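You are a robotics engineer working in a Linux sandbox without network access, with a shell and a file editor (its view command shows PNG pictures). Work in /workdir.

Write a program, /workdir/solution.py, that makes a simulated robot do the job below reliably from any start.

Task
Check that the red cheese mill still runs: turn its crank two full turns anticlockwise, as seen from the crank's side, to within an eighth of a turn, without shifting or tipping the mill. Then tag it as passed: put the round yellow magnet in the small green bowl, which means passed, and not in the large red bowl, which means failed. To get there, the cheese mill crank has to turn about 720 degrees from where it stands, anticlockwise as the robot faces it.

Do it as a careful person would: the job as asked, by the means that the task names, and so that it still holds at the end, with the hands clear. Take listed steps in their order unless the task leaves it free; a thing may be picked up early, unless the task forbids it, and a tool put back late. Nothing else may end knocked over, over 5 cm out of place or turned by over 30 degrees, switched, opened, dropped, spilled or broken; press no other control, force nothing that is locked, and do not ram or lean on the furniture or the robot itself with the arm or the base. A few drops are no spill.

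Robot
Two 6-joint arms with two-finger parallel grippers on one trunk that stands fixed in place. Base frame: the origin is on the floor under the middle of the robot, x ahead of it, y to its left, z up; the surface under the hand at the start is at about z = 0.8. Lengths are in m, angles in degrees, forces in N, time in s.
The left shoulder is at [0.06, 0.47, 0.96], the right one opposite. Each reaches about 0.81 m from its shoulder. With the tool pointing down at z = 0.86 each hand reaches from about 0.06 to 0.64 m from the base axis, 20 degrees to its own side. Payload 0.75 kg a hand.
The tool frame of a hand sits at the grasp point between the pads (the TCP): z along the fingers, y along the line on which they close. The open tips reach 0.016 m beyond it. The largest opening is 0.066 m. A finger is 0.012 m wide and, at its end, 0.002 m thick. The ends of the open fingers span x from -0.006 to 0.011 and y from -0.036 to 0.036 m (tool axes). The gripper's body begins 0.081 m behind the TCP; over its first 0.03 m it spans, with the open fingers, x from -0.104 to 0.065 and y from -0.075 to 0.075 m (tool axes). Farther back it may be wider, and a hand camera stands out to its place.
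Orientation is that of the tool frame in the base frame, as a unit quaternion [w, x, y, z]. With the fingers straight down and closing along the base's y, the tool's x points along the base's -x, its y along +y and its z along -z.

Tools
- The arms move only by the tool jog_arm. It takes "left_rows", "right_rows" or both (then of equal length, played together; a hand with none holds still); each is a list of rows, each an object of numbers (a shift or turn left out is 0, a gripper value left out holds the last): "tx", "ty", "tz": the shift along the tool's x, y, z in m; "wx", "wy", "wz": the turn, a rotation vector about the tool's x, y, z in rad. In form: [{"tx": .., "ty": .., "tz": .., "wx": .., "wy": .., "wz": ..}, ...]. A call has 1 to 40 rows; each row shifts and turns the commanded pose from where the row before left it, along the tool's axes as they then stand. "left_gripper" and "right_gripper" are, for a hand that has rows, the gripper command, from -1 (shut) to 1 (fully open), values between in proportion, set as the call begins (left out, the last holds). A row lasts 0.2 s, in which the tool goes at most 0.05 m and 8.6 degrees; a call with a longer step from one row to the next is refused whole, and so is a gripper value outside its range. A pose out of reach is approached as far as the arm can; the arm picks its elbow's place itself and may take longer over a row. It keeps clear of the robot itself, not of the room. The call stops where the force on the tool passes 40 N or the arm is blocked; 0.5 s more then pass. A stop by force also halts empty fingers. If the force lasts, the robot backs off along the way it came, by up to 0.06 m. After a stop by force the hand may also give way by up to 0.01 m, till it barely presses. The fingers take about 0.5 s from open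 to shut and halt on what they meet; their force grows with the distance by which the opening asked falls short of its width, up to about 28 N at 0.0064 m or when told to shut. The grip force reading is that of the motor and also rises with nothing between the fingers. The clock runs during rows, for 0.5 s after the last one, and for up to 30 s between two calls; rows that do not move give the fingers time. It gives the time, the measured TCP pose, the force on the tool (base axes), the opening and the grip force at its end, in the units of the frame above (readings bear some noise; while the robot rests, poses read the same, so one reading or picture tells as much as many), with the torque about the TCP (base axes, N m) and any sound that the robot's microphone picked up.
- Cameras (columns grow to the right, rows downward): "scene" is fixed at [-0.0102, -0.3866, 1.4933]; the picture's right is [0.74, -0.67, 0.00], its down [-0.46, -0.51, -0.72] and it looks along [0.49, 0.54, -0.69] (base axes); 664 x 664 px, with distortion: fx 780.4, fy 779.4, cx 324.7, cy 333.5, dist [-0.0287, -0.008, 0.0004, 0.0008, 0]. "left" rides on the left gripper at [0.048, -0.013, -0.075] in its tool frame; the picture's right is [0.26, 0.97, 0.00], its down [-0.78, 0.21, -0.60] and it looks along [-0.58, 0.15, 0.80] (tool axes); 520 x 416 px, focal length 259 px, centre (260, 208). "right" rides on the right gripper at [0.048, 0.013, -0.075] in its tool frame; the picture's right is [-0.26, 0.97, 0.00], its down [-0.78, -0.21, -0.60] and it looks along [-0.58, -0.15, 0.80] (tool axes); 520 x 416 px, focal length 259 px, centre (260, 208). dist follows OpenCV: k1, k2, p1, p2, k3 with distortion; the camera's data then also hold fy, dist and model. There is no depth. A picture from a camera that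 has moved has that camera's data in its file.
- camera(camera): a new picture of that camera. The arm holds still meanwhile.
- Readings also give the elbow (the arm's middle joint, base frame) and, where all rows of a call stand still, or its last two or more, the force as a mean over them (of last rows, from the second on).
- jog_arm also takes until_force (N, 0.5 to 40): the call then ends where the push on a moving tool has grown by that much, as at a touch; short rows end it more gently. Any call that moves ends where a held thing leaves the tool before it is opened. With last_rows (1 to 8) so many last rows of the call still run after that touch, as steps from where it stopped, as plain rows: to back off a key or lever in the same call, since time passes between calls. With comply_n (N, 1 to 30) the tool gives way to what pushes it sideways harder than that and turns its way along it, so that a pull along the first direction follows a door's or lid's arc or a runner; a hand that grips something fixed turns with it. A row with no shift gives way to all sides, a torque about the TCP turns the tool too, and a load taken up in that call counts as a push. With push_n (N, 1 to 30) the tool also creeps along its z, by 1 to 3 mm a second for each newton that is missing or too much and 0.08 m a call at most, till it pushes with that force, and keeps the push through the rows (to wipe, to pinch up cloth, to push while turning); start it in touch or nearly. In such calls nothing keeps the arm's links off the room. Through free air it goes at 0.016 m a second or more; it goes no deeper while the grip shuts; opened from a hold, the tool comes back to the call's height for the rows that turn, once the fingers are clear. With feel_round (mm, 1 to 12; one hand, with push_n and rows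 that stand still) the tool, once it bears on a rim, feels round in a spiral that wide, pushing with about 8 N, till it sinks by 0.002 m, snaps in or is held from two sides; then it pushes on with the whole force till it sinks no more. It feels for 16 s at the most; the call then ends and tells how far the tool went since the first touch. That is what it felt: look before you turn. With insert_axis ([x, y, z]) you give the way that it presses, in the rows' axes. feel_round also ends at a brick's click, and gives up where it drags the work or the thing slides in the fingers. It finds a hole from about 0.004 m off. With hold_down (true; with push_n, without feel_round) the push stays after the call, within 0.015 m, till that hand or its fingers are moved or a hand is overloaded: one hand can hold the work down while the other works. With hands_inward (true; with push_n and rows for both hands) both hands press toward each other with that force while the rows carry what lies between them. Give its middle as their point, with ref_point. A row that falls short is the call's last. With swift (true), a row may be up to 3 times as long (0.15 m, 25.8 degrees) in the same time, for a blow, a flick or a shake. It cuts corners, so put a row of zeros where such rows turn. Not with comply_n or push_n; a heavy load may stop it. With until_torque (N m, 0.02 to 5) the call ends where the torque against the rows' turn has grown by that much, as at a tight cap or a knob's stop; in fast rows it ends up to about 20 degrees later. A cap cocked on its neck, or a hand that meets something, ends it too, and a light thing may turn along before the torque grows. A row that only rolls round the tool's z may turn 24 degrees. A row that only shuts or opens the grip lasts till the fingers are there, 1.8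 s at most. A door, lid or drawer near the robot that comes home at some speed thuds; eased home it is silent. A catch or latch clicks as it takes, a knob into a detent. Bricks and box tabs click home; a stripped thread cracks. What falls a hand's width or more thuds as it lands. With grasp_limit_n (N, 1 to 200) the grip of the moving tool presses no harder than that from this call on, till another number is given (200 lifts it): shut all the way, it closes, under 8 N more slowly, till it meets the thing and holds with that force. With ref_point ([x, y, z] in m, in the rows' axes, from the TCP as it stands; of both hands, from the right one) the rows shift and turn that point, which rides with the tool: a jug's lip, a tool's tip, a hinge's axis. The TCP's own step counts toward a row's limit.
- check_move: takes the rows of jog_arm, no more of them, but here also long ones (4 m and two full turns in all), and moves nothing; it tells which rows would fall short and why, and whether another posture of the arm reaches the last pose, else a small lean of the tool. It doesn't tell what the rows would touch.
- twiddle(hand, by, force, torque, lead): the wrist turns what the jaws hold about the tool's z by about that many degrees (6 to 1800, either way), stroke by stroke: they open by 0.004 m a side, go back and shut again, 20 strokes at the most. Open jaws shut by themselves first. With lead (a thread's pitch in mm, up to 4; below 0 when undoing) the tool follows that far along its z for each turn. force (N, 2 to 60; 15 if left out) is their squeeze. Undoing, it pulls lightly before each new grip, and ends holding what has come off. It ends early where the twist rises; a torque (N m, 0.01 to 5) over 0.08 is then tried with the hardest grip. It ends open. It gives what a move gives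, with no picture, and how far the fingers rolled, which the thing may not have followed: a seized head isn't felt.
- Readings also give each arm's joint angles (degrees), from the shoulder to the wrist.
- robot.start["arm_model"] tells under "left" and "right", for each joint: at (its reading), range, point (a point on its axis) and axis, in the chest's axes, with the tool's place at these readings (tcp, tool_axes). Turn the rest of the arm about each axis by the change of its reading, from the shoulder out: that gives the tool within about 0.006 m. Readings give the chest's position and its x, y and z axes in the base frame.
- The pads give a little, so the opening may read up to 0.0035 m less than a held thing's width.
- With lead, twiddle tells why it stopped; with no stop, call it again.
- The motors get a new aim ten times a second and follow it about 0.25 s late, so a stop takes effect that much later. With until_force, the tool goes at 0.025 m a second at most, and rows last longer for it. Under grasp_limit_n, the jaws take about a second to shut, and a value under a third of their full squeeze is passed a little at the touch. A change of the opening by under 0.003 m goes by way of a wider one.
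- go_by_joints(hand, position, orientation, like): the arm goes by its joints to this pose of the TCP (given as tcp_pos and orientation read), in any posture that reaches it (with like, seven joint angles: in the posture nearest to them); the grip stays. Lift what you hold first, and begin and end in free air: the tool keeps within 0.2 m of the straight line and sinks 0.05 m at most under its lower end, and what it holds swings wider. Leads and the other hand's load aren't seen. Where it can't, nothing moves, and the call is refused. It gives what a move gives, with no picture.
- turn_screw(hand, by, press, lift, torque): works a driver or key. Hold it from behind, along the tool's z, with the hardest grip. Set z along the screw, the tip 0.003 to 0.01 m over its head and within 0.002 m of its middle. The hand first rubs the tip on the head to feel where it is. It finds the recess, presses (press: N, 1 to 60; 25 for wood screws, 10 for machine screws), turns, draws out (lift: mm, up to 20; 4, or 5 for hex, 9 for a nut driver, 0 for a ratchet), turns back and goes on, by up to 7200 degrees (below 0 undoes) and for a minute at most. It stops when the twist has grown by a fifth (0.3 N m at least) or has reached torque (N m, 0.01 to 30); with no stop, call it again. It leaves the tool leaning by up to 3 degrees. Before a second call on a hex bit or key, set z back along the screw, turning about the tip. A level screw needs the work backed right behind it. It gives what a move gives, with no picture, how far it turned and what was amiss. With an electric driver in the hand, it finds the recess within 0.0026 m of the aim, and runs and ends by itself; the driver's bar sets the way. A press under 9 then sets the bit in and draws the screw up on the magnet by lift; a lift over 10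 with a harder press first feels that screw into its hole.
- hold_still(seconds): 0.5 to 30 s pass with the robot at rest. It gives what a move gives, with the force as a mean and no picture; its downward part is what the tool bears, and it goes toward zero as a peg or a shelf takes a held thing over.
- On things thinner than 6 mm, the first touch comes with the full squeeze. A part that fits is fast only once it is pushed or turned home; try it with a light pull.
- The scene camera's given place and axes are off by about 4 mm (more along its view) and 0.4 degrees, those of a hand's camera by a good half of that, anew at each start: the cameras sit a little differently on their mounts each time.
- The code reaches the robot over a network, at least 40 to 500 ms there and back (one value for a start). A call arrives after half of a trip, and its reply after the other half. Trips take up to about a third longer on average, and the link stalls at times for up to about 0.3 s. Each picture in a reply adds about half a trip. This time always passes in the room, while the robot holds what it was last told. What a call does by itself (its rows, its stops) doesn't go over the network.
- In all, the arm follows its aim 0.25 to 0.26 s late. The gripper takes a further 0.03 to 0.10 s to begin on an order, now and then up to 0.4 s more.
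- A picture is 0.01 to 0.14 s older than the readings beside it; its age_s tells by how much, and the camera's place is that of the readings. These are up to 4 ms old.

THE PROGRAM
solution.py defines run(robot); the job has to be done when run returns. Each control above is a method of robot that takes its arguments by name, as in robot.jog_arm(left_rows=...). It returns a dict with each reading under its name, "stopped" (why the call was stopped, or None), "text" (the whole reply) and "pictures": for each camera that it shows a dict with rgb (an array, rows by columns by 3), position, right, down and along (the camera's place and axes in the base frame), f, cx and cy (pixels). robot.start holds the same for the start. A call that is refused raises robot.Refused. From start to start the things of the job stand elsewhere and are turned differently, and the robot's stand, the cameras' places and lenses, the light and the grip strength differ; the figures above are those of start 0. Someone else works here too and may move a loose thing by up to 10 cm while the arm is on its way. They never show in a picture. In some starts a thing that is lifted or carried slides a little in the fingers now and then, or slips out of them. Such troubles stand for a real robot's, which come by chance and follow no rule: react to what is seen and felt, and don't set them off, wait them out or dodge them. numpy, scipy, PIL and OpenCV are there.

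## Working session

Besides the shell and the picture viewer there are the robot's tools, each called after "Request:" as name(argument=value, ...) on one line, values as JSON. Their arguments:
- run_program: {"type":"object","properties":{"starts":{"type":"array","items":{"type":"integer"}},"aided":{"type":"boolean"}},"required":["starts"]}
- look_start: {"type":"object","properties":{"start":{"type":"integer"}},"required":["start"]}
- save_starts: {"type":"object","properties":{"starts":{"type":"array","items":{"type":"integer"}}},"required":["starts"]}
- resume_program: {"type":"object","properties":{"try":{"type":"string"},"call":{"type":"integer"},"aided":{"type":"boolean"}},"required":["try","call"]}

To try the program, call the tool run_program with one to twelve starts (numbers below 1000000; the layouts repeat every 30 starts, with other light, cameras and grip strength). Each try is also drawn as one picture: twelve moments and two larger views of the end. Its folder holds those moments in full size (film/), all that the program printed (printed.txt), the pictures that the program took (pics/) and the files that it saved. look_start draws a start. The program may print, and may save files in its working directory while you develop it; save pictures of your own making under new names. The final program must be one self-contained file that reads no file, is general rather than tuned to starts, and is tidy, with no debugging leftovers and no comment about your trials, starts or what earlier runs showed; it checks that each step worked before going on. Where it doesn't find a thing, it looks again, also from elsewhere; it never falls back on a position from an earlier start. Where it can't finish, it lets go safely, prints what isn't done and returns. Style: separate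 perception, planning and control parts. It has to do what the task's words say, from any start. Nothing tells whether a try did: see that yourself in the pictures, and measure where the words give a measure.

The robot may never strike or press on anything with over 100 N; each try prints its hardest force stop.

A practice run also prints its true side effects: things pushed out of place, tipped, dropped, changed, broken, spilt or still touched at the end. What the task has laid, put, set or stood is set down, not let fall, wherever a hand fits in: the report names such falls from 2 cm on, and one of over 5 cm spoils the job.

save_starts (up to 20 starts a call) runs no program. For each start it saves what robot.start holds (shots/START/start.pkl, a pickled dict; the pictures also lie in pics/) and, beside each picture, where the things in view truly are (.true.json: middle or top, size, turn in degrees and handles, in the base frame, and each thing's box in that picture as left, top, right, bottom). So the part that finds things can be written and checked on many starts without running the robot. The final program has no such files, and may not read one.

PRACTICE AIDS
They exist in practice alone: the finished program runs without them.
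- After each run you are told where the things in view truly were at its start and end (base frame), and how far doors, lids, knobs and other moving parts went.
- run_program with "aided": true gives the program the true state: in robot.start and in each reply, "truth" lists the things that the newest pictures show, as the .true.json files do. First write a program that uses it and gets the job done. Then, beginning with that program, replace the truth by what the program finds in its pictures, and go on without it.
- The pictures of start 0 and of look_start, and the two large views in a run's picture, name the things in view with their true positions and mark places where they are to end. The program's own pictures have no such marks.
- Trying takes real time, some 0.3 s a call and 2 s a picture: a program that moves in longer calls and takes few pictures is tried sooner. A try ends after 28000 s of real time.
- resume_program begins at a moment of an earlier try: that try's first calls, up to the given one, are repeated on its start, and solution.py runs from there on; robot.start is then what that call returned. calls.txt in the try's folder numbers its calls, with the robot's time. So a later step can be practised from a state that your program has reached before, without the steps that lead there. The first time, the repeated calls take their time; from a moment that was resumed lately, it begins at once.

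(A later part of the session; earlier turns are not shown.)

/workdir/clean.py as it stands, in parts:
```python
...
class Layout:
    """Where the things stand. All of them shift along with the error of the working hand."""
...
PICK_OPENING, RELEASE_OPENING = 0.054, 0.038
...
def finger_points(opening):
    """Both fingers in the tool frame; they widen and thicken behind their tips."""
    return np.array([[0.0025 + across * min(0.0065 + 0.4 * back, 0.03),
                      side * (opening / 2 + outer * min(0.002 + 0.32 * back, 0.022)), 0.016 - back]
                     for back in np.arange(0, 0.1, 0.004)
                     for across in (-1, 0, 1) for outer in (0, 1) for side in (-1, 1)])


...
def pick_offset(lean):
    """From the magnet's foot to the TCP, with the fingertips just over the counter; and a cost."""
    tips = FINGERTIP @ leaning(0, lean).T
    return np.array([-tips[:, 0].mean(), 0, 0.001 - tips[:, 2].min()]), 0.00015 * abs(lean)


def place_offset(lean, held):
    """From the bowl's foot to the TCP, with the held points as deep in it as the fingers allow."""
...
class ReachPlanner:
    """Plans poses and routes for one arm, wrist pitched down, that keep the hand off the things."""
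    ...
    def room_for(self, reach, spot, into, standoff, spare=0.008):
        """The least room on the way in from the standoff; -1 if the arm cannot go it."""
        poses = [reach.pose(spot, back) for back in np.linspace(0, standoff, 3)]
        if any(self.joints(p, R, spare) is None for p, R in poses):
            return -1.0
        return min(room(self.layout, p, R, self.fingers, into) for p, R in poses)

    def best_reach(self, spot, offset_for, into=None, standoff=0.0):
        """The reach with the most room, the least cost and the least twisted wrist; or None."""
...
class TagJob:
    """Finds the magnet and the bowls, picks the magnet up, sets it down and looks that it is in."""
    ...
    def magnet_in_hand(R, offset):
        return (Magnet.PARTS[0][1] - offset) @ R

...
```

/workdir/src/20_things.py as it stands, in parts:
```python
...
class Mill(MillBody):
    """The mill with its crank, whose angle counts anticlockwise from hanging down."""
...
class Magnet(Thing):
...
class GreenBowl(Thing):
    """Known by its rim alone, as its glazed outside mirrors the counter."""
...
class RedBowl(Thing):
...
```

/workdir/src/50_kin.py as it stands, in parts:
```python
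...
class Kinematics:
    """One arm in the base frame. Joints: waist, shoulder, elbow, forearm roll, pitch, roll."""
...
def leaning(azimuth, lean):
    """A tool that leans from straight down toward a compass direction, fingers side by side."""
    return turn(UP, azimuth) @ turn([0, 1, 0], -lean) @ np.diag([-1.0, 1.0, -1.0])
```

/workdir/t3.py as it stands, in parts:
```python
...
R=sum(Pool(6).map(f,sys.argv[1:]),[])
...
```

```bash
cd /workdir; cat src/55_crankplan.py src/60_reach.py src/70_arm.py
```

```text
# ======================================================================================
# Planning: the crank
# ======================================================================================

ROLL_LIMIT = 171.0
MIDDLE_ROLL = -25.0
FORK_MIDDLE, OFF_FINGER, ON_FINGER = 0.0, 0.011, 0.021


def knob_place(angle, side):
    """Where the knob is to lie in the tool frame, side being its place between the fingers.

    The finger slides a little outward while the knob rises and inward after it has passed the top,
    so that the friction between them steadies the mill instead of twisting it.
    """
    return np.array([0.005 * np.cos(np.radians(angle + 15)), side, 0.0])


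class CrankPlanner:
    """Leads the open fingers round the crank's circle, by the wrist's joints alone if it can."""

    def __init__(self, kinematics, mill, q):
        self.kinematics, self.mill, self.roll = kinematics, mill, q[5]
        self.p, self.R = kinematics.forward(q)
        self.wrist = kinematics.wrist_of(self.p, self.R)

    def knob_in_hand(self, standoff=0.0):
        return self.R.T @ (self.mill.knob(self.mill.angle) + standoff * self.mill.axis() - self.p)

    def miss(self, standoff):
        """How far the fork is from standing so far before the knob."""
        return np.linalg.norm(self.knob_in_hand(standoff) - knob_place(self.mill.angle, FORK_MIDDLE))

    def wrist_on_shaft(self, standoff=0.0):
        length = np.linalg.norm([0, ON_FINGER, 0] - self.kinematics.wrist_in_tool)
        return self.mill.hub() + self.mill.axis() * (np.sqrt(length ** 2 - Mill.CRANK_RADIUS ** 2) + standoff)

    def wrist_astray(self):
        miss = self.mill.R.T @ (self.wrist - self.wrist_on_shaft())
        return abs(miss[0]) > 0.007 or np.linalg.norm(miss[1:]) > 0.022

    def knob_astray(self):
        """How far the knob lies outward of its place on the finger."""
        return self.knob_in_hand()[0] - knob_place(self.mill.angle, ON_FINGER)[0]

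    def joints(self, angle, in_hand, wrist, near_roll, standoff=0.0):
        """Joint angles that have the knob at in_hand, and the roll that would set the finger square.

        Where a joint's limit is in the way, the roll stops at it or the wrist yields toward the knob.
        """
        kinematics, mill = self.kinematics, self.mill
        own = frame(in_hand - kinematics.wrist_in_tool, [1, 0, 0])
        knob = mill.knob(angle) + standoff * mill.axis()
        for give in np.arange(0.0, 0.061, 0.005):
            place, lead, square = wrist + give * mill.radial(angle), 0.0, None
            for _ in range(2):
                R = frame(knob - place, mill.radial(angle + lead)) @ own.T
                q = kinematics.inverse(place - R @ kinematics.wrist_in_tool, R, flipped=True)
                if q is None:
                    raise Failed("the crank is out of reach")
                roll = near_roll + wrap(q[5] - near_roll)
                square = roll if square is None else square
                q[5] = np.clip(roll, -ROLL_LIMIT, ROLL_LIMIT)
                lead = q[5] - roll
            if kinematics.allows(q):
                return q, square
        raise Failed("the crank is out of reach")

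    def fork_before_knob(self, standoff):
        """With the roll that leaves room for a stroke."""
        in_hand = knob_place(self.mill.angle, FORK_MIDDLE)
        return [self.joints(self.mill.angle, in_hand, self.wrist_on_shaft(standoff), MIDDLE_ROLL, standoff)[0]]

    def let_go(self):
        """Take the finger off the knob."""
        x, y, z = self.knob_in_hand()
        return [self.joints(self.mill.angle, np.array([x, min(y, OFF_FINGER), z]), self.wrist, self.roll)[0]]

    def reseat(self):
        """Put the finger right while it is off the knob, so that it does not drag the mill."""
        wrist = self.wrist_on_shaft() if self.wrist_astray() else self.wrist
        in_hand = knob_place(self.mill.angle, OFF_FINGER)
        return self.let_go() + [self.joints(self.mill.angle, in_hand, wrist, self.roll)[0]]

    def push(self, step):
        """The path that pushes the knob on, the angle that it reaches, and if the roll has run out."""
        path, roll, astray = [], self.roll, np.array([self.knob_astray(), 0, 0])
        for share in np.linspace(0, 1, 7)[1:]:
            angle = self.mill.angle + share * step
            q, roll = self.joints(angle, knob_place(angle, ON_FINGER) + (1 - share) * astray, self.wrist, roll)
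            path.append(q)
            if roll > ROLL_LIMIT:
                break
        return path, angle, roll > ROLL_LIMIT


# ======================================================================================
# Planning: reaching among the things
# ======================================================================================

PICK_OPENING, RELEASE_OPENING = 0.054, 0.038
FINGERTIP = np.array([[-0.004, 0.0, 0.016], [0.009, 0.0, 0.016]])
BOWL_WALL = np.array([[0.0, 0.0], [0.5, 0.0], [1.0, 1.0]])
BOWL_HALF_THICKNESS = 0.003
MILL_BALLS = np.array([[0, -0.03, 0.0, 0.06], [0, -0.03, 0.06, 0.035], [0, -0.03, 0.09, 0.035],
                       [0, -0.03, 0.148, 0.05], [0, 0.01, 0.148, 0.05], [0, 0.05, 0.148, 0.05],
                       [0, 0.015, 0.215, 0.052], [-0.056, 0, 0.125, 0.03], [-0.088, 0, 0.088, 0.028]])


def block(low, high):
    steps = [np.linspace(a, b, int((b - a) / 0.02) + 2) for a, b in zip(low, high)]
    return np.stack(np.meshgrid(*steps), axis=-1).reshape(-1, 3)


HAND_BODY = np.vstack([block((-0.03, -0.075, -0.11), (0.03, 0.075, -0.08)),
                       block((-0.125, -0.025, -0.14), (-0.05, 0.025, -0.085)),
                       block((0.04, -0.025, -0.1), (0.065, 0.025, -0.075)),
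                       block((-0.04, -0.045, -0.23), (0.04, 0.045, -0.11))])


def finger_points(opening):
    """Both fingers in the tool frame; they widen and thicken behind their tips."""
    return np.array([[0.0025 + across * min(0.0065 + 0.4 * back, 0.03),
                      side * (opening / 2 + outer * min(0.002 + 0.32 * back, 0.022)), 0.016 - back]
                     for back in np.arange(0, 0.1, 0.004)
                     for across in (-1, 0, 1) for outer in (0, 1) for side in (-1, 1)])


def distance_to(thing, points):
    """The least distance between the points and a bowl or the mill, with its crank hanging down."""
    if isinstance(thing, MillBody):
        return (cdist(points, thing.place(MILL_BALLS[:, :3])) - MILL_BALLS[:, 3]).min()
    x, y, z = (points - thing.p).T
    flat, wall = np.column_stack([np.hypot(x, y), z]), BOWL_WALL * [thing.RADIUS, thing.HEIGHT]
    gaps = []
    for start, side in zip(wall, np.diff(wall, axis=0)):
        along = np.clip((flat - start) @ side / (side @ side), 0, 1)
        gaps.append(np.linalg.norm(flat - start - along[:, None] * side, axis=1).min())
    return min(gaps) - BOWL_HALF_THICKNESS


def room(layout, p, R, fingers, into=None):
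    """The hand's distance from the things and the counter; the fingers may go into one of them.

    Nothing is known of the space behind the farthest thing, so a wall is taken to stand there.
    """
    body, fingers = HAND_BODY @ R.T + p, fingers @ R.T + p
    hand = np.vstack([body, fingers])
    wall = max(thing.p[0] + thing.RADIUS for thing in layout.things.values())
    gaps = [wall - hand[:, 0].max(), (body if into else hand)[:, 2].min() - layout.counter_z()]
    gaps += [distance_to(thing, body if kind is into else hand)
             for kind, thing in layout.things.items() if kind is not Magnet]
    return min(gaps)


def pick_offset(lean):
    """From the magnet's foot to the TCP, with the fingertips just over the counter; and a cost."""
    tips = FINGERTIP @ leaning(0, lean).T
    return np.array([-tips[:, 0].mean(), 0, 0.001 - tips[:, 2].min()]), 0.00015 * abs(lean)


def place_offset(lean, held):
    """From the bowl's foot to the TCP, with the held points as deep in it as the fingers allow."""
    R, bowl = leaning(0, lean), GreenBowl(np.zeros(3), np.eye(3))
    magnet = held @ R.T
    points = np.vstack([magnet, finger_points(RELEASE_OPENING) @ R.T])
    foot = np.append(magnet[:, :2].mean(axis=0), magnet[:, 2].min())
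    for height in np.arange(0.007, 0.06, 0.001):
        for ahead in np.sign(lean) * np.array([0.0, 0.004, 0.008, 0.012]):
            offset = np.array([ahead, 0, height]) - foot
            if distance_to(bowl, points + offset) > 0.003:
                return offset, height
    raise Failed("the hand does not fit into the bowl")


def viewing_offset(lean):
    """From a spot on the counter to a TCP from which the camera sees it past the fingers."""
    return leaning(0, lean) @ [0.02, 0, -0.25], 0.0002 * abs(lean - 15)


@dataclass(frozen=True)
class Reach:
    """How the tool comes at a spot: along the fingers, to end at an offset from it."""
    R: np.ndarray
    offset: np.ndarray
    merit: float

    def pose(self, spot, standoff=0.0):
        return spot + self.offset - standoff * self.R[:, 2], self.R


class ReachPlanner:
    """Plans poses and routes for one arm, wrist pitched down, that keep the hand off the things."""

    LEANS = (-20, -10, 0, 10, 20, 25, 30, 35, 40, 45, 50, 55)
    LEAST_ROOM, AMPLE_ROOM = 0.006, 0.03

    def __init__(self, kinematics, layout, fingers):
        self.kinematics, self.layout, self.fingers = kinematics, layout, fingers

    def joints(self, p, R, spare=0.008):
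        """Joint angles for a pose, with so much of the arm's length to spare; or None."""
        arm = self.kinematics
        if np.linalg.norm(arm.wrist_of(p, R) - arm.shoulder) > arm.upper_arm + arm.forearm - spare:
            return None
        q = arm.inverse(p, R, flipped=False)
        return q if arm.allows(q, 8.0) and q[4] > 12 else None

    def room_for(self, reach, spot, into, standoff, spare=0.008):
        """The least room on the way in from the standoff; -1 if the arm cannot go it."""
        poses = [reach.pose(spot, back) for back in np.linspace(0, standoff, 3)]
        if any(self.joints(p, R, spare) is None for p, R in poses):
            return -1.0
        return min(room(self.layout, p, R, self.fingers, into) for p, R in poses)

    def best_reach(self, spot, offset_for, into=None, standoff=0.0):
        """The reach with the most room, the least cost and the least twisted wrist; or None."""
        best = None
        for lean in self.LEANS:
            offset, cost = offset_for(lean)
            for azimuth in range(-180, 180, 10):
                reach = Reach(leaning(azimuth, lean), turn(UP, azimuth) @ offset, 0.0)
                q = self.joints(*reach.pose(spot))
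                if q is None:
                    continue
                merit = -cost - 0.00005 * (abs(q[3]) + abs(q[5]))
                if best is None or merit + self.AMPLE_ROOM > best.merit:
                    free = min(self.room_for(reach, spot, into, standoff), self.AMPLE_ROOM)
                    if free > self.LEAST_ROOM and (best is None or merit + free > best.merit):
                        best = replace(reach, merit=merit + free)
        return best

    def route(self, start, p, R):
        """A joint path to a pose, drawn back at both ends as far as it takes to pass the things."""
        arm, end = self.kinematics, self.joints(p, R, 0.0)
        if end is None:
            return None
        for lift in np.arange(0.0, 0.21, 0.02):
            legs = [arm.line(q, p - lift * R[:, 2], R) for q in (start, end) for p, R in [arm.forward(q)]]
            if None in legs:
                continue
            crossing = np.linspace(legs[0][-1], legs[1][-1], 25)
            if min(room(self.layout, *arm.forward(q), self.fingers) for q in crossing) > 0.02:
                return legs[0] + legs[1][::-1] + [end]
        return None


# ======================================================================================
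# Control: one arm
# ======================================================================================

FULL_OPENING = 0.066
DEAD_BAND = np.array([0.2, 1.0, 0.48, 0.22, 0.25, 0.22])
MOST_ROWS = 40


def look(robot, camera):
    return View(robot.camera(camera=camera)["pictures"][camera], camera)


class Arm:
    """Moves one arm along joint paths, allowing for the dead band that friction gives each joint."""

    def __init__(self, robot, side):
        self.robot, self.side = robot, side
        self.kinematics = Kinematics(robot.start, side)
        self.rest = (np.array([0.2, 0.3 if side == "left" else -0.33, 1.1]), leaning(0, 0))
        self.reply = robot.start
        self.reset_command()

    def reading(self, name):
        return self.reply[f"{self.side}_{name}"]

    def pose(self):
        w, x, y, z = self.reading("orientation")
        return np.array(self.reading("tcp_pos")), Rotation.from_quat([x, y, z, w]).as_matrix()

    def joints(self):
        """From the pose where that agrees with the joint readings, as it is read more finely."""
        read = np.array(self.reading("joint angles"))[JOINTS]
        solved = self.kinematics.inverse(*self.pose(), read[4] < 0)
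        return solved if solved is not None and np.abs(solved - read).max() < 1 else read

    def opening(self):
        return self.reading("gripper_width")

    def look(self):
        return look(self.robot, self.side)

    def reset_command(self):
        self.command = self.joints()
        self.slack = np.zeros(6)

    def call(self, control, **arguments):
        """After a stop the robot commands the pose that it has got to."""
        try:
            self.reply = control(**arguments)
        except self.robot.Refused as refusal:
            raise Failed(f"a move of the {self.side} arm was refused: {refusal}") from refusal
        if self.reply["stopped"]:
            self.reset_command()
            raise Failed(f"the {self.side} arm was stopped: {self.reply['stopped']}")

    def jog(self, commands, **options):
        """Play commanded joint angles as rows."""
        rows, (p, R) = [], self.kinematics.forward(self.command)
        for q in commands:
            p_next, R_next = self.kinematics.forward(q)
            step = np.append(R.T @ (p_next - p), Rotation.from_matrix(R.T @ R_next).as_rotvec())
            rows.append(dict(zip(("tx", "ty", "tz", "wx", "wy", "wz"), map(float, step))))
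            p, R = p_next, R_next
        lag = self.command - self.joints()
        self.call(self.robot.jog_arm, **{f"{self.side}_rows": rows}, **options)
        self.command = commands[-1]
        self.slack = np.clip(self.slack + self.command - self.joints() - lag, -DEAD_BAND, DEAD_BAND)

    def subdivide(self, start, path, step, angle):
        """Split a joint path so that the tool goes at most step and turns at most angle in a row."""
        fine = []
        for q in path:
            (p0, R0), (p1, R1) = self.kinematics.forward(start), self.kinematics.forward(q)
            swing = max(angle_between(R0, R1), np.abs(q - start).max() / 1.3)
            count = int(max(np.linalg.norm(p1 - p0) / step, swing / angle)) + 1
            fine += [start + (q - start) * k / count for k in range(1, count + 1)]
            start = q
        return fine

    def follow(self, path, step=0.021):
        """Go through a list of joint angles, the tool going at most step in a row."""
        here = self.joints()
        slack, sag = self.slack, self.command - here - self.slack
        commands = []
        for q in self.subdivide(here, path, step, 6.0):
            slack = np.clip(slack + 25 * DEAD_BAND * (q - here), -DEAD_BAND, DEAD_BAND)
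            commands.append(q + sag + slack)
            here = q
        commands = self.subdivide(self.command, commands, 0.04, 7.5)
        for first in range(0, len(commands), MOST_ROWS):
            self.jog(commands[first:first + MOST_ROWS])

    def line_to(self, p, R):
        path = self.kinematics.line(self.joints(), p, R)
        if path is None:
            raise Failed(f"the {self.side} arm cannot go straight to {np.round(p, 2)}")
        return path

    def move(self, p, R, step=0.021):
        self.follow(self.line_to(p, R), step)

    def change_posture(self, p, R, flipped):
        """Go to a pose by the joints, as is needed to flip the wrist."""
        q = self.kinematics.inverse(p, R, flipped)
        x, y, z, w = Rotation.from_matrix(R).as_quat().tolist()
        self.call(self.robot.go_by_joints, hand=self.side, position=p.tolist(), orientation=[w, x, y, z],
                  like=np.insert(q, 2, 0.0).tolist())
        self.reset_command()
        if np.abs(self.command - q).max() > 15:
            raise Failed(f"the {self.side} arm did not change its posture")
        self.command = q

    def grip(self, opening):
        order = float(np.clip(2 * opening / FULL_OPENING - 1, -1, 1))
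        self.jog([self.command] * 3, **{f"{self.side}_gripper": order})
```

```bash
cd /workdir; cat src/80_crank.py src/85_tag.py src/95_main.py; cat dev.py dbg.py
```

```text
# ======================================================================================
# Control: turning the crank
# ======================================================================================

class CrankJob:
    """Turns the crank in strokes, each as long as the wrist can roll, and looks after every step."""

    STEP = 30.0
    CLOSE_ENOUGH = 6.0
    ALLOWED_ERROR = 20.0
    MOST_STROKES = 10
    CLEAR = 0.065
    STAGING = (np.array([0.26, 0.15, 1.06]), leaning(0, 65))
    VIEWPOINTS = [(np.array([0.26, y, z]), leaning(azimuth, 65))
                  for y, z, azimuth in ((0.15, 0.97, 0), (0.05, 0.97, -10), (0.25, 0.97, 5), (0.1, 1.03, 0))]

    def __init__(self, arm):
        self.arm = arm
        self.mill = self.first = None

    def turned(self):
        return 0.0 if self.first is None else self.mill.angle - self.first.angle

    def left_to_turn(self):
        return WANTED_TURN - self.turned()

    def planner(self):
        return CrankPlanner(self.arm.kinematics, self.mill, self.arm.joints())

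    def go_to(self, pose):
        self.arm.follow([self.arm.kinematics.inverse(*pose, flipped=True)])

    def track(self, expected, within):
        """Look at the mill again. False if it or its crank does not show."""
        mill = find_mill(self.arm.look(), self.mill, expected, within)
        self.mill = mill or self.mill
        return mill is not None

    def watch(self, expected, within):
        if not self.track(expected, within):
            raise Failed("the crank is not where it should be")

    def survey(self):
        """Find the mill from well back, looking along the counter from several places."""
        for pose in self.VIEWPOINTS:
            self.go_to(pose)
            if self.track(0.0 if self.mill is None else self.mill.angle, 180):
                return
        raise Failed("the mill's crank was not found")

    def engage(self):
        """Bring the open fingers round the knob by stages, each of them checked by a look."""
        for standoff, step, tolerance in ((self.CLEAR, 0.021, 0.02), (0.045, 0.008, 0.01), (0.0, 0.006, 0.014)):
            for _ in range(3):
                self.arm.follow(self.planner().fork_before_knob(standoff), step)
                self.watch(self.mill.angle, 60)
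                miss = self.planner().miss(standoff)
                if miss < tolerance or (miss > 0.03 and standoff < self.CLEAR):
                    break
            if miss >= tolerance:
                raise Failed("the fingers do not line up with the knob")

    def stroke(self):
        roll_has_run_out = False
        while not roll_has_run_out and self.left_to_turn() > self.CLOSE_ENOUGH:
            planner = self.planner()
            if abs(planner.knob_astray()) > 0.0045 or planner.wrist_astray():
                self.arm.follow(planner.reseat(), 0.004)
                self.watch(self.mill.angle, 20)
            before = self.mill.angle
            path, angle, roll_has_run_out = self.planner().push(min(self.STEP, self.left_to_turn()))
            self.arm.follow(path, 0.006)
            self.watch(angle, 20)
            if not roll_has_run_out and self.mill.angle - before < 0.3 * (angle - before):
                raise Failed("the crank does not follow the finger")

    def disengage(self):
        """Take the finger off the knob and draw back along the shaft."""
        planner = self.planner()
        ahead = (planner.p - self.mill.hub()) @ self.mill.axis()
        if ahead < 0.03:
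            self.arm.move(planner.p + 0.008 * planner.R[:, 1], planner.R, 0.004)
        p, R = self.arm.pose()
        self.arm.move(p + max(self.CLEAR - ahead, 0.0) * self.mill.axis(), R, 0.008)

    def turn(self):
        trouble = "too many strokes"
        for _ in range(self.MOST_STROKES):
            try:
                self.engage()
                self.stroke()
            except Failed as failure:
                trouble = failure
            self.disengage()
            if not self.track(self.mill.angle, 180):
                self.survey()
            if self.left_to_turn() < -2 * self.ALLOWED_ERROR:
                raise Failed("the crank went too far")
            if self.left_to_turn() < self.ALLOWED_ERROR:
                return
        raise Failed(trouble)

    def run(self):
        """The fingers can only point level at the mill with the wrist flipped."""
        self.arm.change_posture(*self.STAGING, flipped=True)
        try:
            self.survey()
            self.first = self.mill
            self.turn()
            self.survey()
        finally:
            self.go_to(self.STAGING)
            self.arm.change_posture(*self.arm.rest, flipped=False)
        shift = np.linalg.norm((self.mill.hub() - self.first.hub())[:2])
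        if shift > 0.02:
            print(f"The mill stands {shift:.2f} m from where it was.")


# ======================================================================================
# Control: putting the magnet in the green bowl
# ======================================================================================

class TagJob:
    """Finds the magnet and the bowls, picks the magnet up, sets it down and looks that it is in."""

    ATTEMPTS = 7
    SEARCH_SPOTS = [(0.5, -0.25), (0.5, -0.02), (0.35, -0.2), (0.35, 0.08), (0.62, -0.2), (0.5, -0.45),
                    (0.62, -0.02), (0.35, -0.42), (0.35, 0.28)]
    PICK_STAGES = ((0.09, 0.015), (0.03, 0.006), (0.0, 0.004))
    PLACE_STAGES = ((0.11, 0.015), (0.065, 0.005))

    def __init__(self, robot, arms, mill):
        self.robot, self.arms, self.arm = robot, arms, arms[0]
        self.layout = Layout(mill)
        self.held = None

    def planner(self, arm=None):
        fingers = finger_points(PICK_OPENING if self.held is None else RELEASE_OPENING)
        points = fingers if self.held is None else np.vstack([fingers, self.held])
        return ReachPlanner((arm or self.arm).kinematics, self.layout, points)

    def check_hold(self):
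        if self.held is not None and not self.grips_magnet():
            self.held = None
            raise Failed("the magnet slipped from the fingers")

    def grips_magnet(self):
        return 0.018 < self.arm.opening() < 2 * Magnet.RADIUS + 0.005

    def follow(self, path, step):
        try:
            self.arm.follow(path, step)
        finally:
            self.check_hold()

    def move(self, p, R, step):
        self.follow(self.arm.line_to(p, R), step)

    def travel(self, p, R):
        path = self.planner().route(self.arm.joints(), p, R)
        if path is None:
            raise Failed("there is no way for the hand past the things")
        self.follow(path, 0.021)

    def look(self, camera, aim=None):
        view = look(self.robot, camera)
        if self.held is not None:
            p, R = self.arm.pose()
            middle = self.held.mean(axis=0)
            view.black_out((middle + 1.4 * (self.held - middle)) @ R.T + p)
        return self.layout.update(view, aim)

    def use(self, arm):
        """Go on with this arm; the other one rests."""
        if arm is not self.arm:
            self.travel(*self.arm.rest)
            self.layout.shift(-self.layout.offset)
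            self.arm = arm

    def look_at_spot(self, spot):
        for arm in self.arms if self.held is None else [self.arm]:
            reach = self.planner(arm).best_reach(spot, viewing_offset)
            if reach is not None:
                self.use(arm)
                self.travel(*reach.pose(spot))
                return self.look(arm.side)
        return set()

    def search(self, wanted):
        """Look for these kinds by the scene camera, then by a hand from one place after another."""
        missing = set(wanted) - self.look("scene")
        spots = [self.layout[kind].p for kind in (GreenBowl, Magnet, RedBowl) if kind in self.layout.things]
        for spot in spots + [np.array([x, y, COUNTER_Z]) for x, y in self.SEARCH_SPOTS]:
            if not missing or self.layout.tagged:
                return
            missing -= self.look_at_spot(spot)
        for kind in missing - {RedBowl} if not self.layout.tagged else ():
            raise Failed(f"the {kind.NAME} was not found")

    def choose_arm(self):
        """The arm that does best at the harder of the two reaches."""
        held = self.magnet_in_hand(leaning(0, 20), pick_offset(20)[0])
        merits = {}
        for arm in self.arms:
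            reaches = [self.planner(arm).best_reach(self.layout[Magnet].p, pick_offset, Magnet, 0.09),
                       self.planner(arm).best_reach(self.layout[GreenBowl].p, lambda lean: place_offset(lean, held),
                                                    GreenBowl, 0.11)]
            if None not in reaches:
                merits[arm] = min(reach.merit for reach in reaches)
        if not merits:
            raise Failed("neither arm reaches both the magnet and the green bowl")
        self.use(max(merits, key=merits.get))

    @staticmethod
    def magnet_in_hand(R, offset):
        return (Magnet.PARTS[0][1] - offset) @ R

    def close_in(self, kind, offset_for, stages):
        """Come at a thing by stages of (standoff, tolerance), looking at each; start anew if it moves."""
        reach, stage, tries, first = None, 0, 0, stages[0][0]
        for _ in range(16):
            spot = self.layout[kind].p
            if reach is None or self.planner().room_for(reach, spot, kind, first, 0.003) < 0.003:
                reach, stage = self.planner().best_reach(spot, offset_for, kind, first), 0
                if reach is None:
                    raise Failed(f"the hand cannot get at the {kind.NAME}")
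            standoff, tolerance = stages[stage]
            if stage == 0:
                self.travel(*reach.pose(spot, standoff))
            else:
                self.move(*reach.pose(spot, standoff), 0.006)
            if kind not in self.look(self.arm.side, kind):
                self.search({kind})
                reach = None
                continue
            miss = np.linalg.norm(reach.pose(self.layout[kind].p, standoff)[0] - self.arm.pose()[0])
            tries += 1
            if miss > 0.025 and stage > 0:
                reach = None
            elif miss < tolerance * (1 if tries < 3 else 1.6):
                stage, tries = stage + 1, 0
                if stage == len(stages):
                    return reach
        raise Failed(f"the hand does not line up with the {kind.NAME}")

    def pick(self):
        self.arm.grip(PICK_OPENING)
        reach = self.close_in(Magnet, pick_offset, self.PICK_STAGES)
        self.arm.grip(0.0)
        if not self.grips_magnet():
            self.arm.grip(PICK_OPENING)
            raise Failed("the fingers missed the magnet")
        p, R = self.arm.pose()
        self.held = self.magnet_in_hand(reach.R, reach.offset)
        self.move(p + 0.02 * UP, R, 0.006)

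    def place(self):
        reach = self.close_in(GreenBowl, lambda lean: place_offset(lean, self.held), self.PLACE_STAGES)
        bowl = self.layout[GreenBowl].p
        self.move(*reach.pose(bowl), 0.005)
        self.release()
        self.move(*reach.pose(bowl, self.PLACE_STAGES[0][0]), 0.008)
        self.look(self.arm.side, GreenBowl)

    def release(self):
        self.held = None
        self.arm.grip(RELEASE_OPENING)

    def put_back(self):
        """Set a held magnet down on the counter where it lay."""
        spot = np.append(self.layout[Magnet].p[:2], self.layout.counter_z())
        reach = self.planner().best_reach(spot, pick_offset, Magnet, 0.05)
        if reach is None:
            raise Failed("there is no room to put the magnet back")
        self.travel(*reach.pose(spot, 0.05))
        self.move(*reach.pose(spot), 0.005)
        self.release()

    def withdraw(self):
        if self.held is not None:
            self.put_back()
        self.travel(*self.arm.rest)
        self.arm.grip(FULL_OPENING)

    def attempt(self):
        self.search({Magnet, GreenBowl} | ({RedBowl} - set(self.layout.things)))
        if not self.layout.tagged:
            self.choose_arm()
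            self.pick()
            self.place()

    def run(self):
        trouble = "the magnet does not show in the green bowl"
        for _ in range(self.ATTEMPTS):
            for step in (self.attempt, self.withdraw):
                try:
                    step()
                except Failed as failure:
                    trouble = failure
            if self.layout.tagged:
                return
        raise Failed(trouble)


def run(robot):
    left, right = Arm(robot, "left"), Arm(robot, "right")
    crank = CrankJob(left)
    try:
        for arm in (right, left):
            arm.move(*arm.rest)
        crank.run()
    except Failed as failure:
        print(f"Not done: the crank has turned {crank.turned():.0f} of {WANTED_TURN:.0f} degrees "
              f"and the mill is not tagged ({failure}).")
        return
    try:
        TagJob(robot, [right, left], crank.mill).run()
    except Failed as failure:
        print(f"Not done: the crank is turned, but the magnet is not in the green bowl ({failure}).")
        return
    print(f"Done: the crank has turned {crank.turned():.0f} degrees and the magnet lies in the green bowl.")


# ---- development wrapper (not part of the final program)
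import pickle as _pk, traceback as _tb, time as _time
np.set_printoptions(precision=4, suppress=True, linewidth=200)
_LOG = []; _TXT = []; _ST = {}
def note(*a): _TXT.append(' '.join(str(x) for x in a))
def _truth(name):
    for t in _ST.get('truth') or []:
        if name in t['name']: return t
class _Spy:
    def __init__(s, r): s._r = r; s.start = r.start; s.Refused = r.Refused; s.n = 0
    def __getattr__(s, name):
        def call(**kw):
            rep = getattr(s._r, name)(**kw); s.n += 1
            if rep.get('truth'): _ST['truth'] = rep['truth']
            if 'clock' in rep: _ST['clock'] = rep['clock']
            _ST['n'] = s.n
            _LOG.append(dict(n=s.n, call=name, args=kw, reply=rep))
            if rep.get('stopped'): note('  STOP', s.n, rep['stopped'])
            if 'sound' in rep.get('text', '').lower() or 'hear' in rep.get('text', '').lower():
                note('  SOUND', s.n, [l for l in rep['text'].split('\n') if 'sound' in l.lower() or 'hear' in l.lower()])
            return rep
        return call
def _after(cls, name, fn):
    old = getattr(cls, name)
    def new(self, *a, **k):
        out = old(self, *a, **k); fn(self, out, *a, **k); return out
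    setattr(cls, name, new)
def _track(job, ok, expected, within):
    c, m = _truth('crank'), _truth('rotary')
    if job.mill is None: return note('track failed')
    P = job.planner(); w = P.wrist - P.wrist_on_shaft()
    note(f"#{_ST['n']} t={_ST['clock']:.0f} {'' if ok else 'LOST '}exp {expected:.0f} seen {job.mill.angle:.1f}", f"true {c['now']}" if c else '', 'knob', np.round(P.knob_in_hand() * 1000), 'wrist', np.round(job.mill.R.T @ w * 1000),
         'roll', round(job.arm.joints()[5]), (m['centre'][:2], m['yaw'], m['tilt']) if m else '')
_after(CrankJob, 'track', _track)
def _look(job, seen, camera, aim=None):
    s = f"#{_ST['n']} t={_ST['clock']:.0f} {camera} " + ','.join(sorted(k.__name__ for k in seen)) + f" off {np.round(job.layout.offset*1000)} w {job.arm.opening()}"
    for k, n in ((Magnet, 'magnet'), (GreenBowl, 'ramekin'), (RedBowl, 'mixing')):
        t = _truth(n)
        if k in job.layout.things:
            p = job.layout[k].p - job.layout.offset
            s += f" {k.__name__[0]} {np.round(p[:2], 3)}" + (f" err {np.round((p[:2] - t['centre'][:2]) * 1000)}" if t else '')
    r = _ST.get('reach')
    if aim in seen and r is not None:
        d = r.pose(job.layout[aim].p)[0] - job.arm.pose()[0]
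        s += f" | to go tool {np.round(r.R.T @ d * 1000)} dz {d[2]*1000:.0f} F {job.arm.reading('wrist_force')}"
    note(s, 'TAGGED' if job.layout.tagged else '')
_after(TagJob, 'look', _look)
def _reach(pl, r, spot, offset_for, into=None, standoff=0.0):
    _ST['reach'] = r
    if r is None: return note('  no reach', into and into.__name__)
    az = np.degrees(np.arctan2(-r.R[0, 1], r.R[1, 1])); lean = np.degrees(np.arcsin(-r.R[2, 0]))
    note('  reach', 'L' if pl.kinematics.shoulder[1] > 0 else 'R', into and into.__name__, f"az {az:.0f} lean {-lean:.0f} merit {r.merit*1000:.0f} room {pl.room_for(r, spot, into, standoff)*1000:.0f} cost {offset_for(-lean)[1]*1000:.0f}")
_after(ReachPlanner, 'best_reach', _reach)
_after(Arm, 'grip', lambda a, o, opening: note(f"  #{_ST['n']} grip {opening} -> {a.opening()}", a.pose()[0], a.reading('wrist_force')))
def _init(self, *a): Exception.__init__(self, *a); note('  FAILED', *a)
Failed.__init__ = _init
if _SKIP_CRANK:
    def _nocrank(self):
        self.mill = self.first = Mill(np.array([0.56, 0.15, 0.8]), np.eye(3), 0.0)
        for cam in ('left', 'scene'):
            b = find_mill_body(View(self.arm.robot.start['pictures'][cam], cam))
            if b is not None: self.mill = self.first = Mill(b.p, b.R, 0.0)
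    CrankJob.run = _nocrank
_run = run
def run(robot):
    t0 = _time.process_time()
    try: _run(_Spy(robot))
    except Exception: print(_tb.format_exc())
    finally:
        note('cpu', _time.process_time() - t0)
        _pk.dump((robot.start, _LOG), open('log.pkl', 'wb')); open('notes.txt', 'w').write('\n'.join(_TXT) + '\n')
from clean import *
import pickle,sys
np.set_printoptions(precision=3,suppress=True,linewidth=200)
def draw(v,rgb,thing):
    im=rgb[...,::-1].copy()
    if thing is not None:
        for _,own,free,off,found,hid in match_outline(v,thing.parts(),2):
            for u,f,h in zip(own.uv[free],found,hid): cv2.circle(im,tuple(np.round(u).astype(int)),1,(0,255,0) if f else (255,0,0) if h else (0,255,255),-1)
    return im
def tile(ims,cols,out='v.png',s=1):
    H=max(i.shape[0] for i in ims);W=max(i.shape[1] for i in ims)
    ims=[cv2.copyMakeBorder(i,0,H-i.shape[0],0,W-i.shape[1],0) for i in ims]
    while len(ims)%cols: ims.append(np.zeros_like(ims[0]))
    cv2.imwrite(out,cv2.resize(np.vstack([np.hstack(ims[i:i+cols]) for i in range(0,len(ims),cols)]),None,fx=s,fy=s,interpolation=cv2.INTER_AREA))
def shots(run,cam=None):
    st,log=pickle.load(open(f'runs/{run}/log.pkl','rb'))
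    for e in log:
        if e['call']=='camera' and cam in (None,e['args']['camera']):
            c=e['args']['camera'];p=e['reply']['pictures'][c];yield e['n'],View(p,c),p['rgb'],e['reply'].get('truth')
```

```bash
cd /workdir; cat lay.py; cat t3.py; cat > t8.py <<'E'
from dbg import *
import json,time,glob
for s in range(30):
    st=pickle.load(open(f'shots/{s}/start.pkl','rb'))
    T={}
    for f in glob.glob(f'shots/{s}/pics/*.true.json'):
        d=json.load(open(f))
        for t in (d if isinstance(d,list) else d.get('things',d.get('truth'))): T[t['name']]=t
    if len(T)<5: print(s,'only',list(T))
    try:
        g=lambda n:np.array([*T[n]['centre'][:2],0.8])
        m=Mill(g('rotary cheese mill'),np.eye(3),0.0)
        L=Layout(m); L.things[Magnet]=Magnet(g('fridge magnet'),np.eye(3)); L.things[GreenBowl]=GreenBowl(g('ramekin'),np.eye(3))
        if 'mixing bowl' in T: L.things[RedBowl]=RedBowl(g('mixing bowl'),np.eye(3))
    except KeyError as e: print(s,'miss',e); continue
    held=TagJob.magnet_in_hand(leaning(0,20),pick_offset(20)[0])
    out=f'{s:2d}'
    for side in ('right','left'):
        K=Kinematics(st,side); P=ReachPlanner(K,L,finger_points(PICK_OPENING)); t0=time.time()
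        for kind,of,so in ((Magnet,pick_offset,0.09),(GreenBowl,lambda l:place_offset(l,held),0.11)):
            r=P.best_reach(L[kind].p,of,kind,so)
            if r is None: out+=f' | {side[0]} none'+' '*22; continue
            az = np.degrees(np.arctan2(-r.R[0, 1], r.R[1, 1])); lean = np.degrees(np.arcsin(r.R[2, 0]))
            out+=f' | {side[0]} az{az:4.0f} ln{lean:3.0f} m{r.merit*1000:3.0f} rm{P.room_for(r,L[kind].p,kind,so)*1000:3.0f} c{of(lean)[1]*1000:2.0f}'
        out+=f' {time.time()-t0:.1f}s'
    print(out,flush=True)
E
python3 t8.py
```

```text
import json,glob,numpy as np
L={}
for s in range(40):
    d=L.setdefault(s%30,{})
    for f in glob.glob(f'shots/{s}/pics/*.true.json'):
        for t in json.load(open(f))['things']: d[t['name'].split()[-1]]=np.array(t['centre'][:2])
if __name__=='__main__':
  S=np.array([0.06,-0.47])
  for s,d in L.items():
    m,g,r,c=d.get('magnet'),d.get('ramekin'),d.get('bowl'),d['mill']
    n=lambda a,b: '%.3f'%np.linalg.norm(a-b) if a is not None and b is not None else '  -  '
    print(s,c,m,g,r,'m-g',n(m,g),'m-r',n(m,r),'g-r',n(g,r),'m-mill',n(m,c-[0,0.024]),'g-mill',n(g,c-[0,0.024]),'reach',n(m,S),n(g,S))
from dbg import *
from multiprocessing import Pool
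def f(run):
    out=[];m=None
    for n,v,rgb,tr in shots(run,'left'):
        c=[t for t in tr or [] if 'pivot' in t]
        if not c: continue
        b=find_mill_body(v,m);mm=find_mill(v,m,c[0]['now'],60)
        if mm is None: out.append((run,n,c[0]['now'],99,0,0,0));continue
        m=mm;A=np.arange(-60,60,2.)+m.angle;S=np.array([crank_score(v,b,a) for a in A])
        out.append((run,n,c[0]['now'],m.angle-c[0]['now'],crank_score(v,m,m.angle),S[abs(A-m.angle)>14].max(),judge(v,b).agreement()))
    return out
R=sum(Pool(6).map(f,sys.argv[1:]),[])
a=np.array([r[2:] for r in R]);print(len(a),'err',np.percentile(a[:,1],[0,5,50,95,100]),'score',np.percentile(a[:,2],[0,5,50]),'second',np.percentile(a[:,3],[50,95,100]),'agree',np.percentile(a[:,4],[0,5,50]))
for r in R:
    if abs(r[3]+1)>3.5 or r[4]<0.7 or r[4]-r[5]<0.25 or r[6]<0.72: print(r[:2],np.array(r[2:]))
 0 | r az  40 ln-10 m 28 rm 33 c 1 | r az-180 ln 10 m 16 rm 30 c 9 2.0s | l az -50 ln-50 m  6 rm 17 c 8 | l none                       0.4s
 1 | r az  40 ln  0 m 30 rm 43 c 0 | r az  90 ln-10 m 18 rm 30 c 7 1.4s | l none                       | l az -40 ln-55 m -9 rm 45 c30 0.4s
 2 | r az  60 ln  0 m 30 rm 60 c 0 | r az-120 ln 10 m 15 rm 46 c 9 1.1s | l az -60 ln-10 m 28 rm 68 c 1 | l az -10 ln-40 m -7 rm 23 c20 0.9s
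 3 | r az  50 ln  0 m 30 rm 34 c 0 | r az -10 ln-55 m-16 rm 27 c30 1.1s | l az -60 ln-25 m 26 rm 43 c 4 | l none                       0.4s
 4 | r az  80 ln  0 m 27 rm 29 c 0 | r az-180 ln 20 m -8 rm  9 c17 1.7s | l none                       | l none                       0.3s
5 only ['cheese mill crank', 'fridge magnet', 'ramekin', 'rotary cheese mill']
 5 | r az  50 ln-10 m 28 rm 46 c 1 | r az  40 ln-40 m  4 rm 31 c20 0.5s | l az -50 ln-10 m 28 rm 56 c 1 | l az -10 ln-55 m-17 rm 25 c30 0.5s
 6 | r az  40 ln  0 m 30 rm 54 c 0 | r az-170 ln 10 m 15 rm 35 c 9 1.2s | l az -60 ln-45 m 18 rm 26 c 7 | l az -40 ln-50 m -4 rm 39 c26 0.5s
 7 | r az  30 ln  0 m 30 rm 92 c 0 | r az-180 ln 20 m-10 rm  8 c17 1.6s | l none                       | l none                       0.3s
 8 | r az  30 ln-10 m 28 rm 31 c 1 | r az-180 ln 20 m -9 rm  8 c17 1.9s | l none                       | l none                       0.3s
 9 | r az  30 ln  0 m 30 rm 31 c 0 | r az  50 ln  0 m 22 rm 31 c 7 1.6s | l none                       | l none                       0.3s
10 | r az  30 ln  0 m 30 rm 58 c 0 | r az-180 ln 20 m  2 rm 19 c17 1.5s | l none                       | l none                       0.3s
11 | r az  60 ln  0 m 30 rm 58 c 0 | r az  10 ln-55 m-13 rm 29 c30 1.1s | l az -70 ln-10 m 28 rm 73 c 1 | l az  10 ln-55 m-14 rm 29 c30 1.1s
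12 | r az  30 ln-35 m 11 rm 20 c 5 | r az  60 ln  0 m 23 rm 57 c 7 0.9s | l az-110 ln 20 m 11 rm 17 c 3 | l az -60 ln  0 m 23 rm 40 c 7 2.6s
13 | r az  50 ln  0 m 30 rm 61 c 0 | r az  40 ln-10 m 21 rm 35 c 7 0.9s | l az -70 ln-35 m 24 rm 43 c 5 | l az -30 ln-45 m -3 rm 39 c23 0.3s
14 | r az  40 ln  0 m 30 rm 54 c 0 | r az -10 ln-50 m-15 rm 22 c26 0.7s | l none                       | l none                       0.2s
15 | r az  80 ln 10 m 27 rm 30 c 1 | r az -90 ln 10 m 16 rm 38 c 9 1.0s | l az -70 ln-30 m 25 rm 39 c 4 | l az-180 ln 20 m 14 rm 35 c17 0.4s
16 only ['cheese mill crank', 'fridge magnet', 'ramekin', 'rotary cheese mill']
16 | r az  60 ln  0 m 28 rm 31 c 0 | r az  60 ln  0 m 22 rm 43 c 7 1.1s | l none                       | l az -50 ln-45 m  0 rm 44 c23 0.3s
17 | r az  30 ln-10 m 27 rm 30 c 1 | r az  30 ln-50 m -6 rm 29 c26 0.5s | l az -50 ln-10 m 28 rm 34 c 1 | l az  -0 ln-50 m-24 rm 14 c26 0.7s
18 | r az  40 ln  0 m 30 rm 45 c 0 | r az  50 ln  0 m 22 rm 31 c 7 1.0s | l az -60 ln-40 m 23 rm 35 c 6 | l none                       0.3s
19 | r az  40 ln  0 m 30 rm 51 c 0 | r az  40 ln-40 m  4 rm 36 c20 0.9s | l none                       | l none                       0.4s
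20 only ['cheese mill crank', 'fridge magnet', 'ramekin', 'rotary cheese mill']
20 | r az  30 ln  0 m 30 rm 84 c 0 | r az  40 ln-10 m 21 rm 53 c 7 1.3s | l none                       | l az -50 ln-30 m  9 rm 46 c13 0.4s
21 | r az  50 ln  0 m 30 rm 36 c 0 | r az  -0 ln-45 m-21 rm 13 c23 0.8s | l az -60 ln-25 m 26 rm 60 c 4 | l none                       0.3s
22 | r az  40 ln  0 m 30 rm 32 c 0 | r az  10 ln-30 m  6 rm 36 c13 0.7s | l az -60 ln-40 m 23 rm 35 c 6 | l az -30 ln-55 m -9 rm 45 c30 0.4s
23 | r az -20 ln-10 m 24 rm 32 c 1 | r az  20 ln-10 m 17 rm 28 c 7 1.3s | l az -50 ln-40 m 17 rm 25 c 6 | l az 150 ln 20 m 13 rm 35 c17 0.4s
24 | r az  70 ln  0 m 30 rm 31 c 0 | r az 110 ln  0 m 20 rm 32 c 7 1.0s | l az -60 ln  0 m 30 rm 35 c 0 | l az -50 ln-25 m 12 rm 39 c12 0.7s
25 | r az  50 ln  0 m 30 rm 53 c 0 | r az-180 ln 20 m 14 rm 55 c17 0.7s | l az -60 ln-25 m 26 rm 39 c 4 | l az -50 ln-25 m 13 rm 40 c12 0.4s
26 | r az  -0 ln  0 m 28 rm 34 c 0 | r az-180 ln 10 m 16 rm 48 c 9 0.8s | l az -60 ln-20 m 27 rm 32 c 3 | l az -40 ln-55 m-23 rm 16 c30 0.4s
27 | r az  50 ln  0 m 30 rm 67 c 0 | r az-180 ln 20 m  6 rm 22 c17 1.0s | l az -60 ln-10 m 28 rm 81 c 1 | l az -40 ln-55 m-20 rm 18 c30 0.4s
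28 | r az  50 ln  0 m 30 rm 36 c 0 | r az  40 ln-10 m 21 rm 33 c 7 0.8s | l az -60 ln-20 m 27 rm 54 c 3 | l az -40 ln-50 m -4 rm 39 c26 0.6s
29 | r az  40 ln  0 m 30 rm 68 c 0 | r az-170 ln 20 m 13 rm 39 c17 1.0s | l none                       | l none                       0.3s
```

```bash
cd /workdir; python3 - <<'E'
from lay import *
for s,d in L.items():
    m,g,r,c=d.get('magnet'),d.get('ramekin'),d.get('bowl'),d['mill']
    print(s,c,m,g,r,'wall gap g %.3f'%(c[0]+0.145-g[0]-0.0445), 'r %.3f'%(c[0]+0.145-r[0]-0.085) if r is not None else '')
E
```

```text
0 [0.51  0.144] [ 0.404 -0.176] [ 0.494 -0.135] [ 0.49  -0.374] wall gap g 0.117 r 0.080
1 [0.56  0.144] [ 0.403 -0.227] [ 0.52  -0.109] [ 0.54 -0.37] wall gap g 0.141 r 0.080
2 [0.51  0.144] [ 0.344 -0.059] [ 0.505 -0.034] [ 0.563 -0.28 ] wall gap g 0.106 r 0.007
3 [0.51  0.144] [ 0.436 -0.083] [ 0.607 -0.106] [ 0.56 -0.28] wall gap g 0.004 r 0.010
4 [0.56  0.144] [ 0.515 -0.231] [ 0.579 -0.139] [ 0.54  -0.435] wall gap g 0.082 r 0.080
5 [0.61  0.144] [ 0.438 -0.01 ] [ 0.585 -0.004] [ 0.59  -0.328] wall gap g 0.126 r 0.080
6 [0.56  0.144] [ 0.381 -0.183] [ 0.536 -0.079] [ 0.54  -0.324] wall gap g 0.125 r 0.080
7 [0.61  0.094] [ 0.407 -0.303] [ 0.665 -0.254] [ 0.59  -0.509] wall gap g 0.045 r 0.080
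8 [0.56  0.094] [ 0.419 -0.276] [ 0.62  -0.217] [ 0.54  -0.402] wall gap g 0.041 r 0.080
9 [0.51  0.144] [ 0.352 -0.261] [ 0.443 -0.217] [ 0.49  -0.455] wall gap g 0.168 r 0.080
10 [0.56  0.144] [ 0.384 -0.279] [ 0.569 -0.166] [ 0.54  -0.435] wall gap g 0.092 r 0.080
11 [0.51  0.194] [ 0.29  -0.085] [0.528 0.035] [ 0.49  -0.169] wall gap g 0.083 r 0.080
12 [0.51  0.194] [0.398 0.128] [ 0.35  -0.017] [ 0.49  -0.175] wall gap g 0.261 r 0.080
13 [0.51  0.144] [ 0.346 -0.173] [ 0.508 -0.074] [ 0.56 -0.28] wall gap g 0.103 r 0.010
14 [0.61  0.144] [ 0.487 -0.14 ] [ 0.681 -0.155] [ 0.59  -0.327] wall gap g 0.029 r 0.080
15 [0.51  0.144] [ 0.349 -0.152] [ 0.454 -0.021] [ 0.455 -0.28 ] wall gap g 0.157 r 0.115
16 [0.56  0.144] [ 0.5   -0.234] [ 0.489 -0.112] None wall gap g 0.172 
17 [0.51  0.194] [0.434 0.01 ] [0.591 0.026] [ 0.564 -0.23 ] wall gap g 0.020 r 0.006
18 [0.56  0.094] [ 0.363 -0.169] [ 0.493 -0.231] [ 0.54  -0.439] wall gap g 0.168 r 0.080
19 [0.56  0.144] [ 0.422 -0.193] [ 0.615 -0.043] [ 0.617 -0.28 ] wall gap g 0.046 r 0.003
20 [0.61  0.144] [ 0.445 -0.255] [ 0.466 -0.067] None wall gap g 0.244 
21 [0.56  0.144] [ 0.396 -0.112] [ 0.62  -0.066] [ 0.54  -0.235] wall gap g 0.041 r 0.080
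22 [0.56  0.194] [ 0.453 -0.123] [ 0.581 -0.056] [ 0.609 -0.23 ] wall gap g 0.080 r 0.011
23 [0.56  0.144] [ 0.416 -0.147] [ 0.484 -0.027] [ 0.54  -0.211] wall gap g 0.177 r 0.080
24 [0.51  0.094] [0.307 0.018] [ 0.42  -0.083] [ 0.49  -0.257] wall gap g 0.191 r 0.080
25 [0.61  0.144] [ 0.406 -0.111] [ 0.504 -0.016] [ 0.536 -0.28 ] wall gap g 0.207 r 0.134
26 [0.51  0.144] [ 0.43  -0.064] [ 0.537 -0.091] [ 0.554 -0.28 ] wall gap g 0.073 r 0.016
27 [0.56  0.144] [ 0.376 -0.058] [ 0.566 -0.077] [ 0.54  -0.334] wall gap g 0.095 r 0.080
28 [0.56  0.144] [ 0.405 -0.056] [ 0.538 -0.082] [ 0.588 -0.28 ] wall gap g 0.123 r 0.032
29 [0.61  0.144] [ 0.419 -0.214] [ 0.595 -0.099] [ 0.59  -0.441] wall gap g 0.116 r 0.080
```

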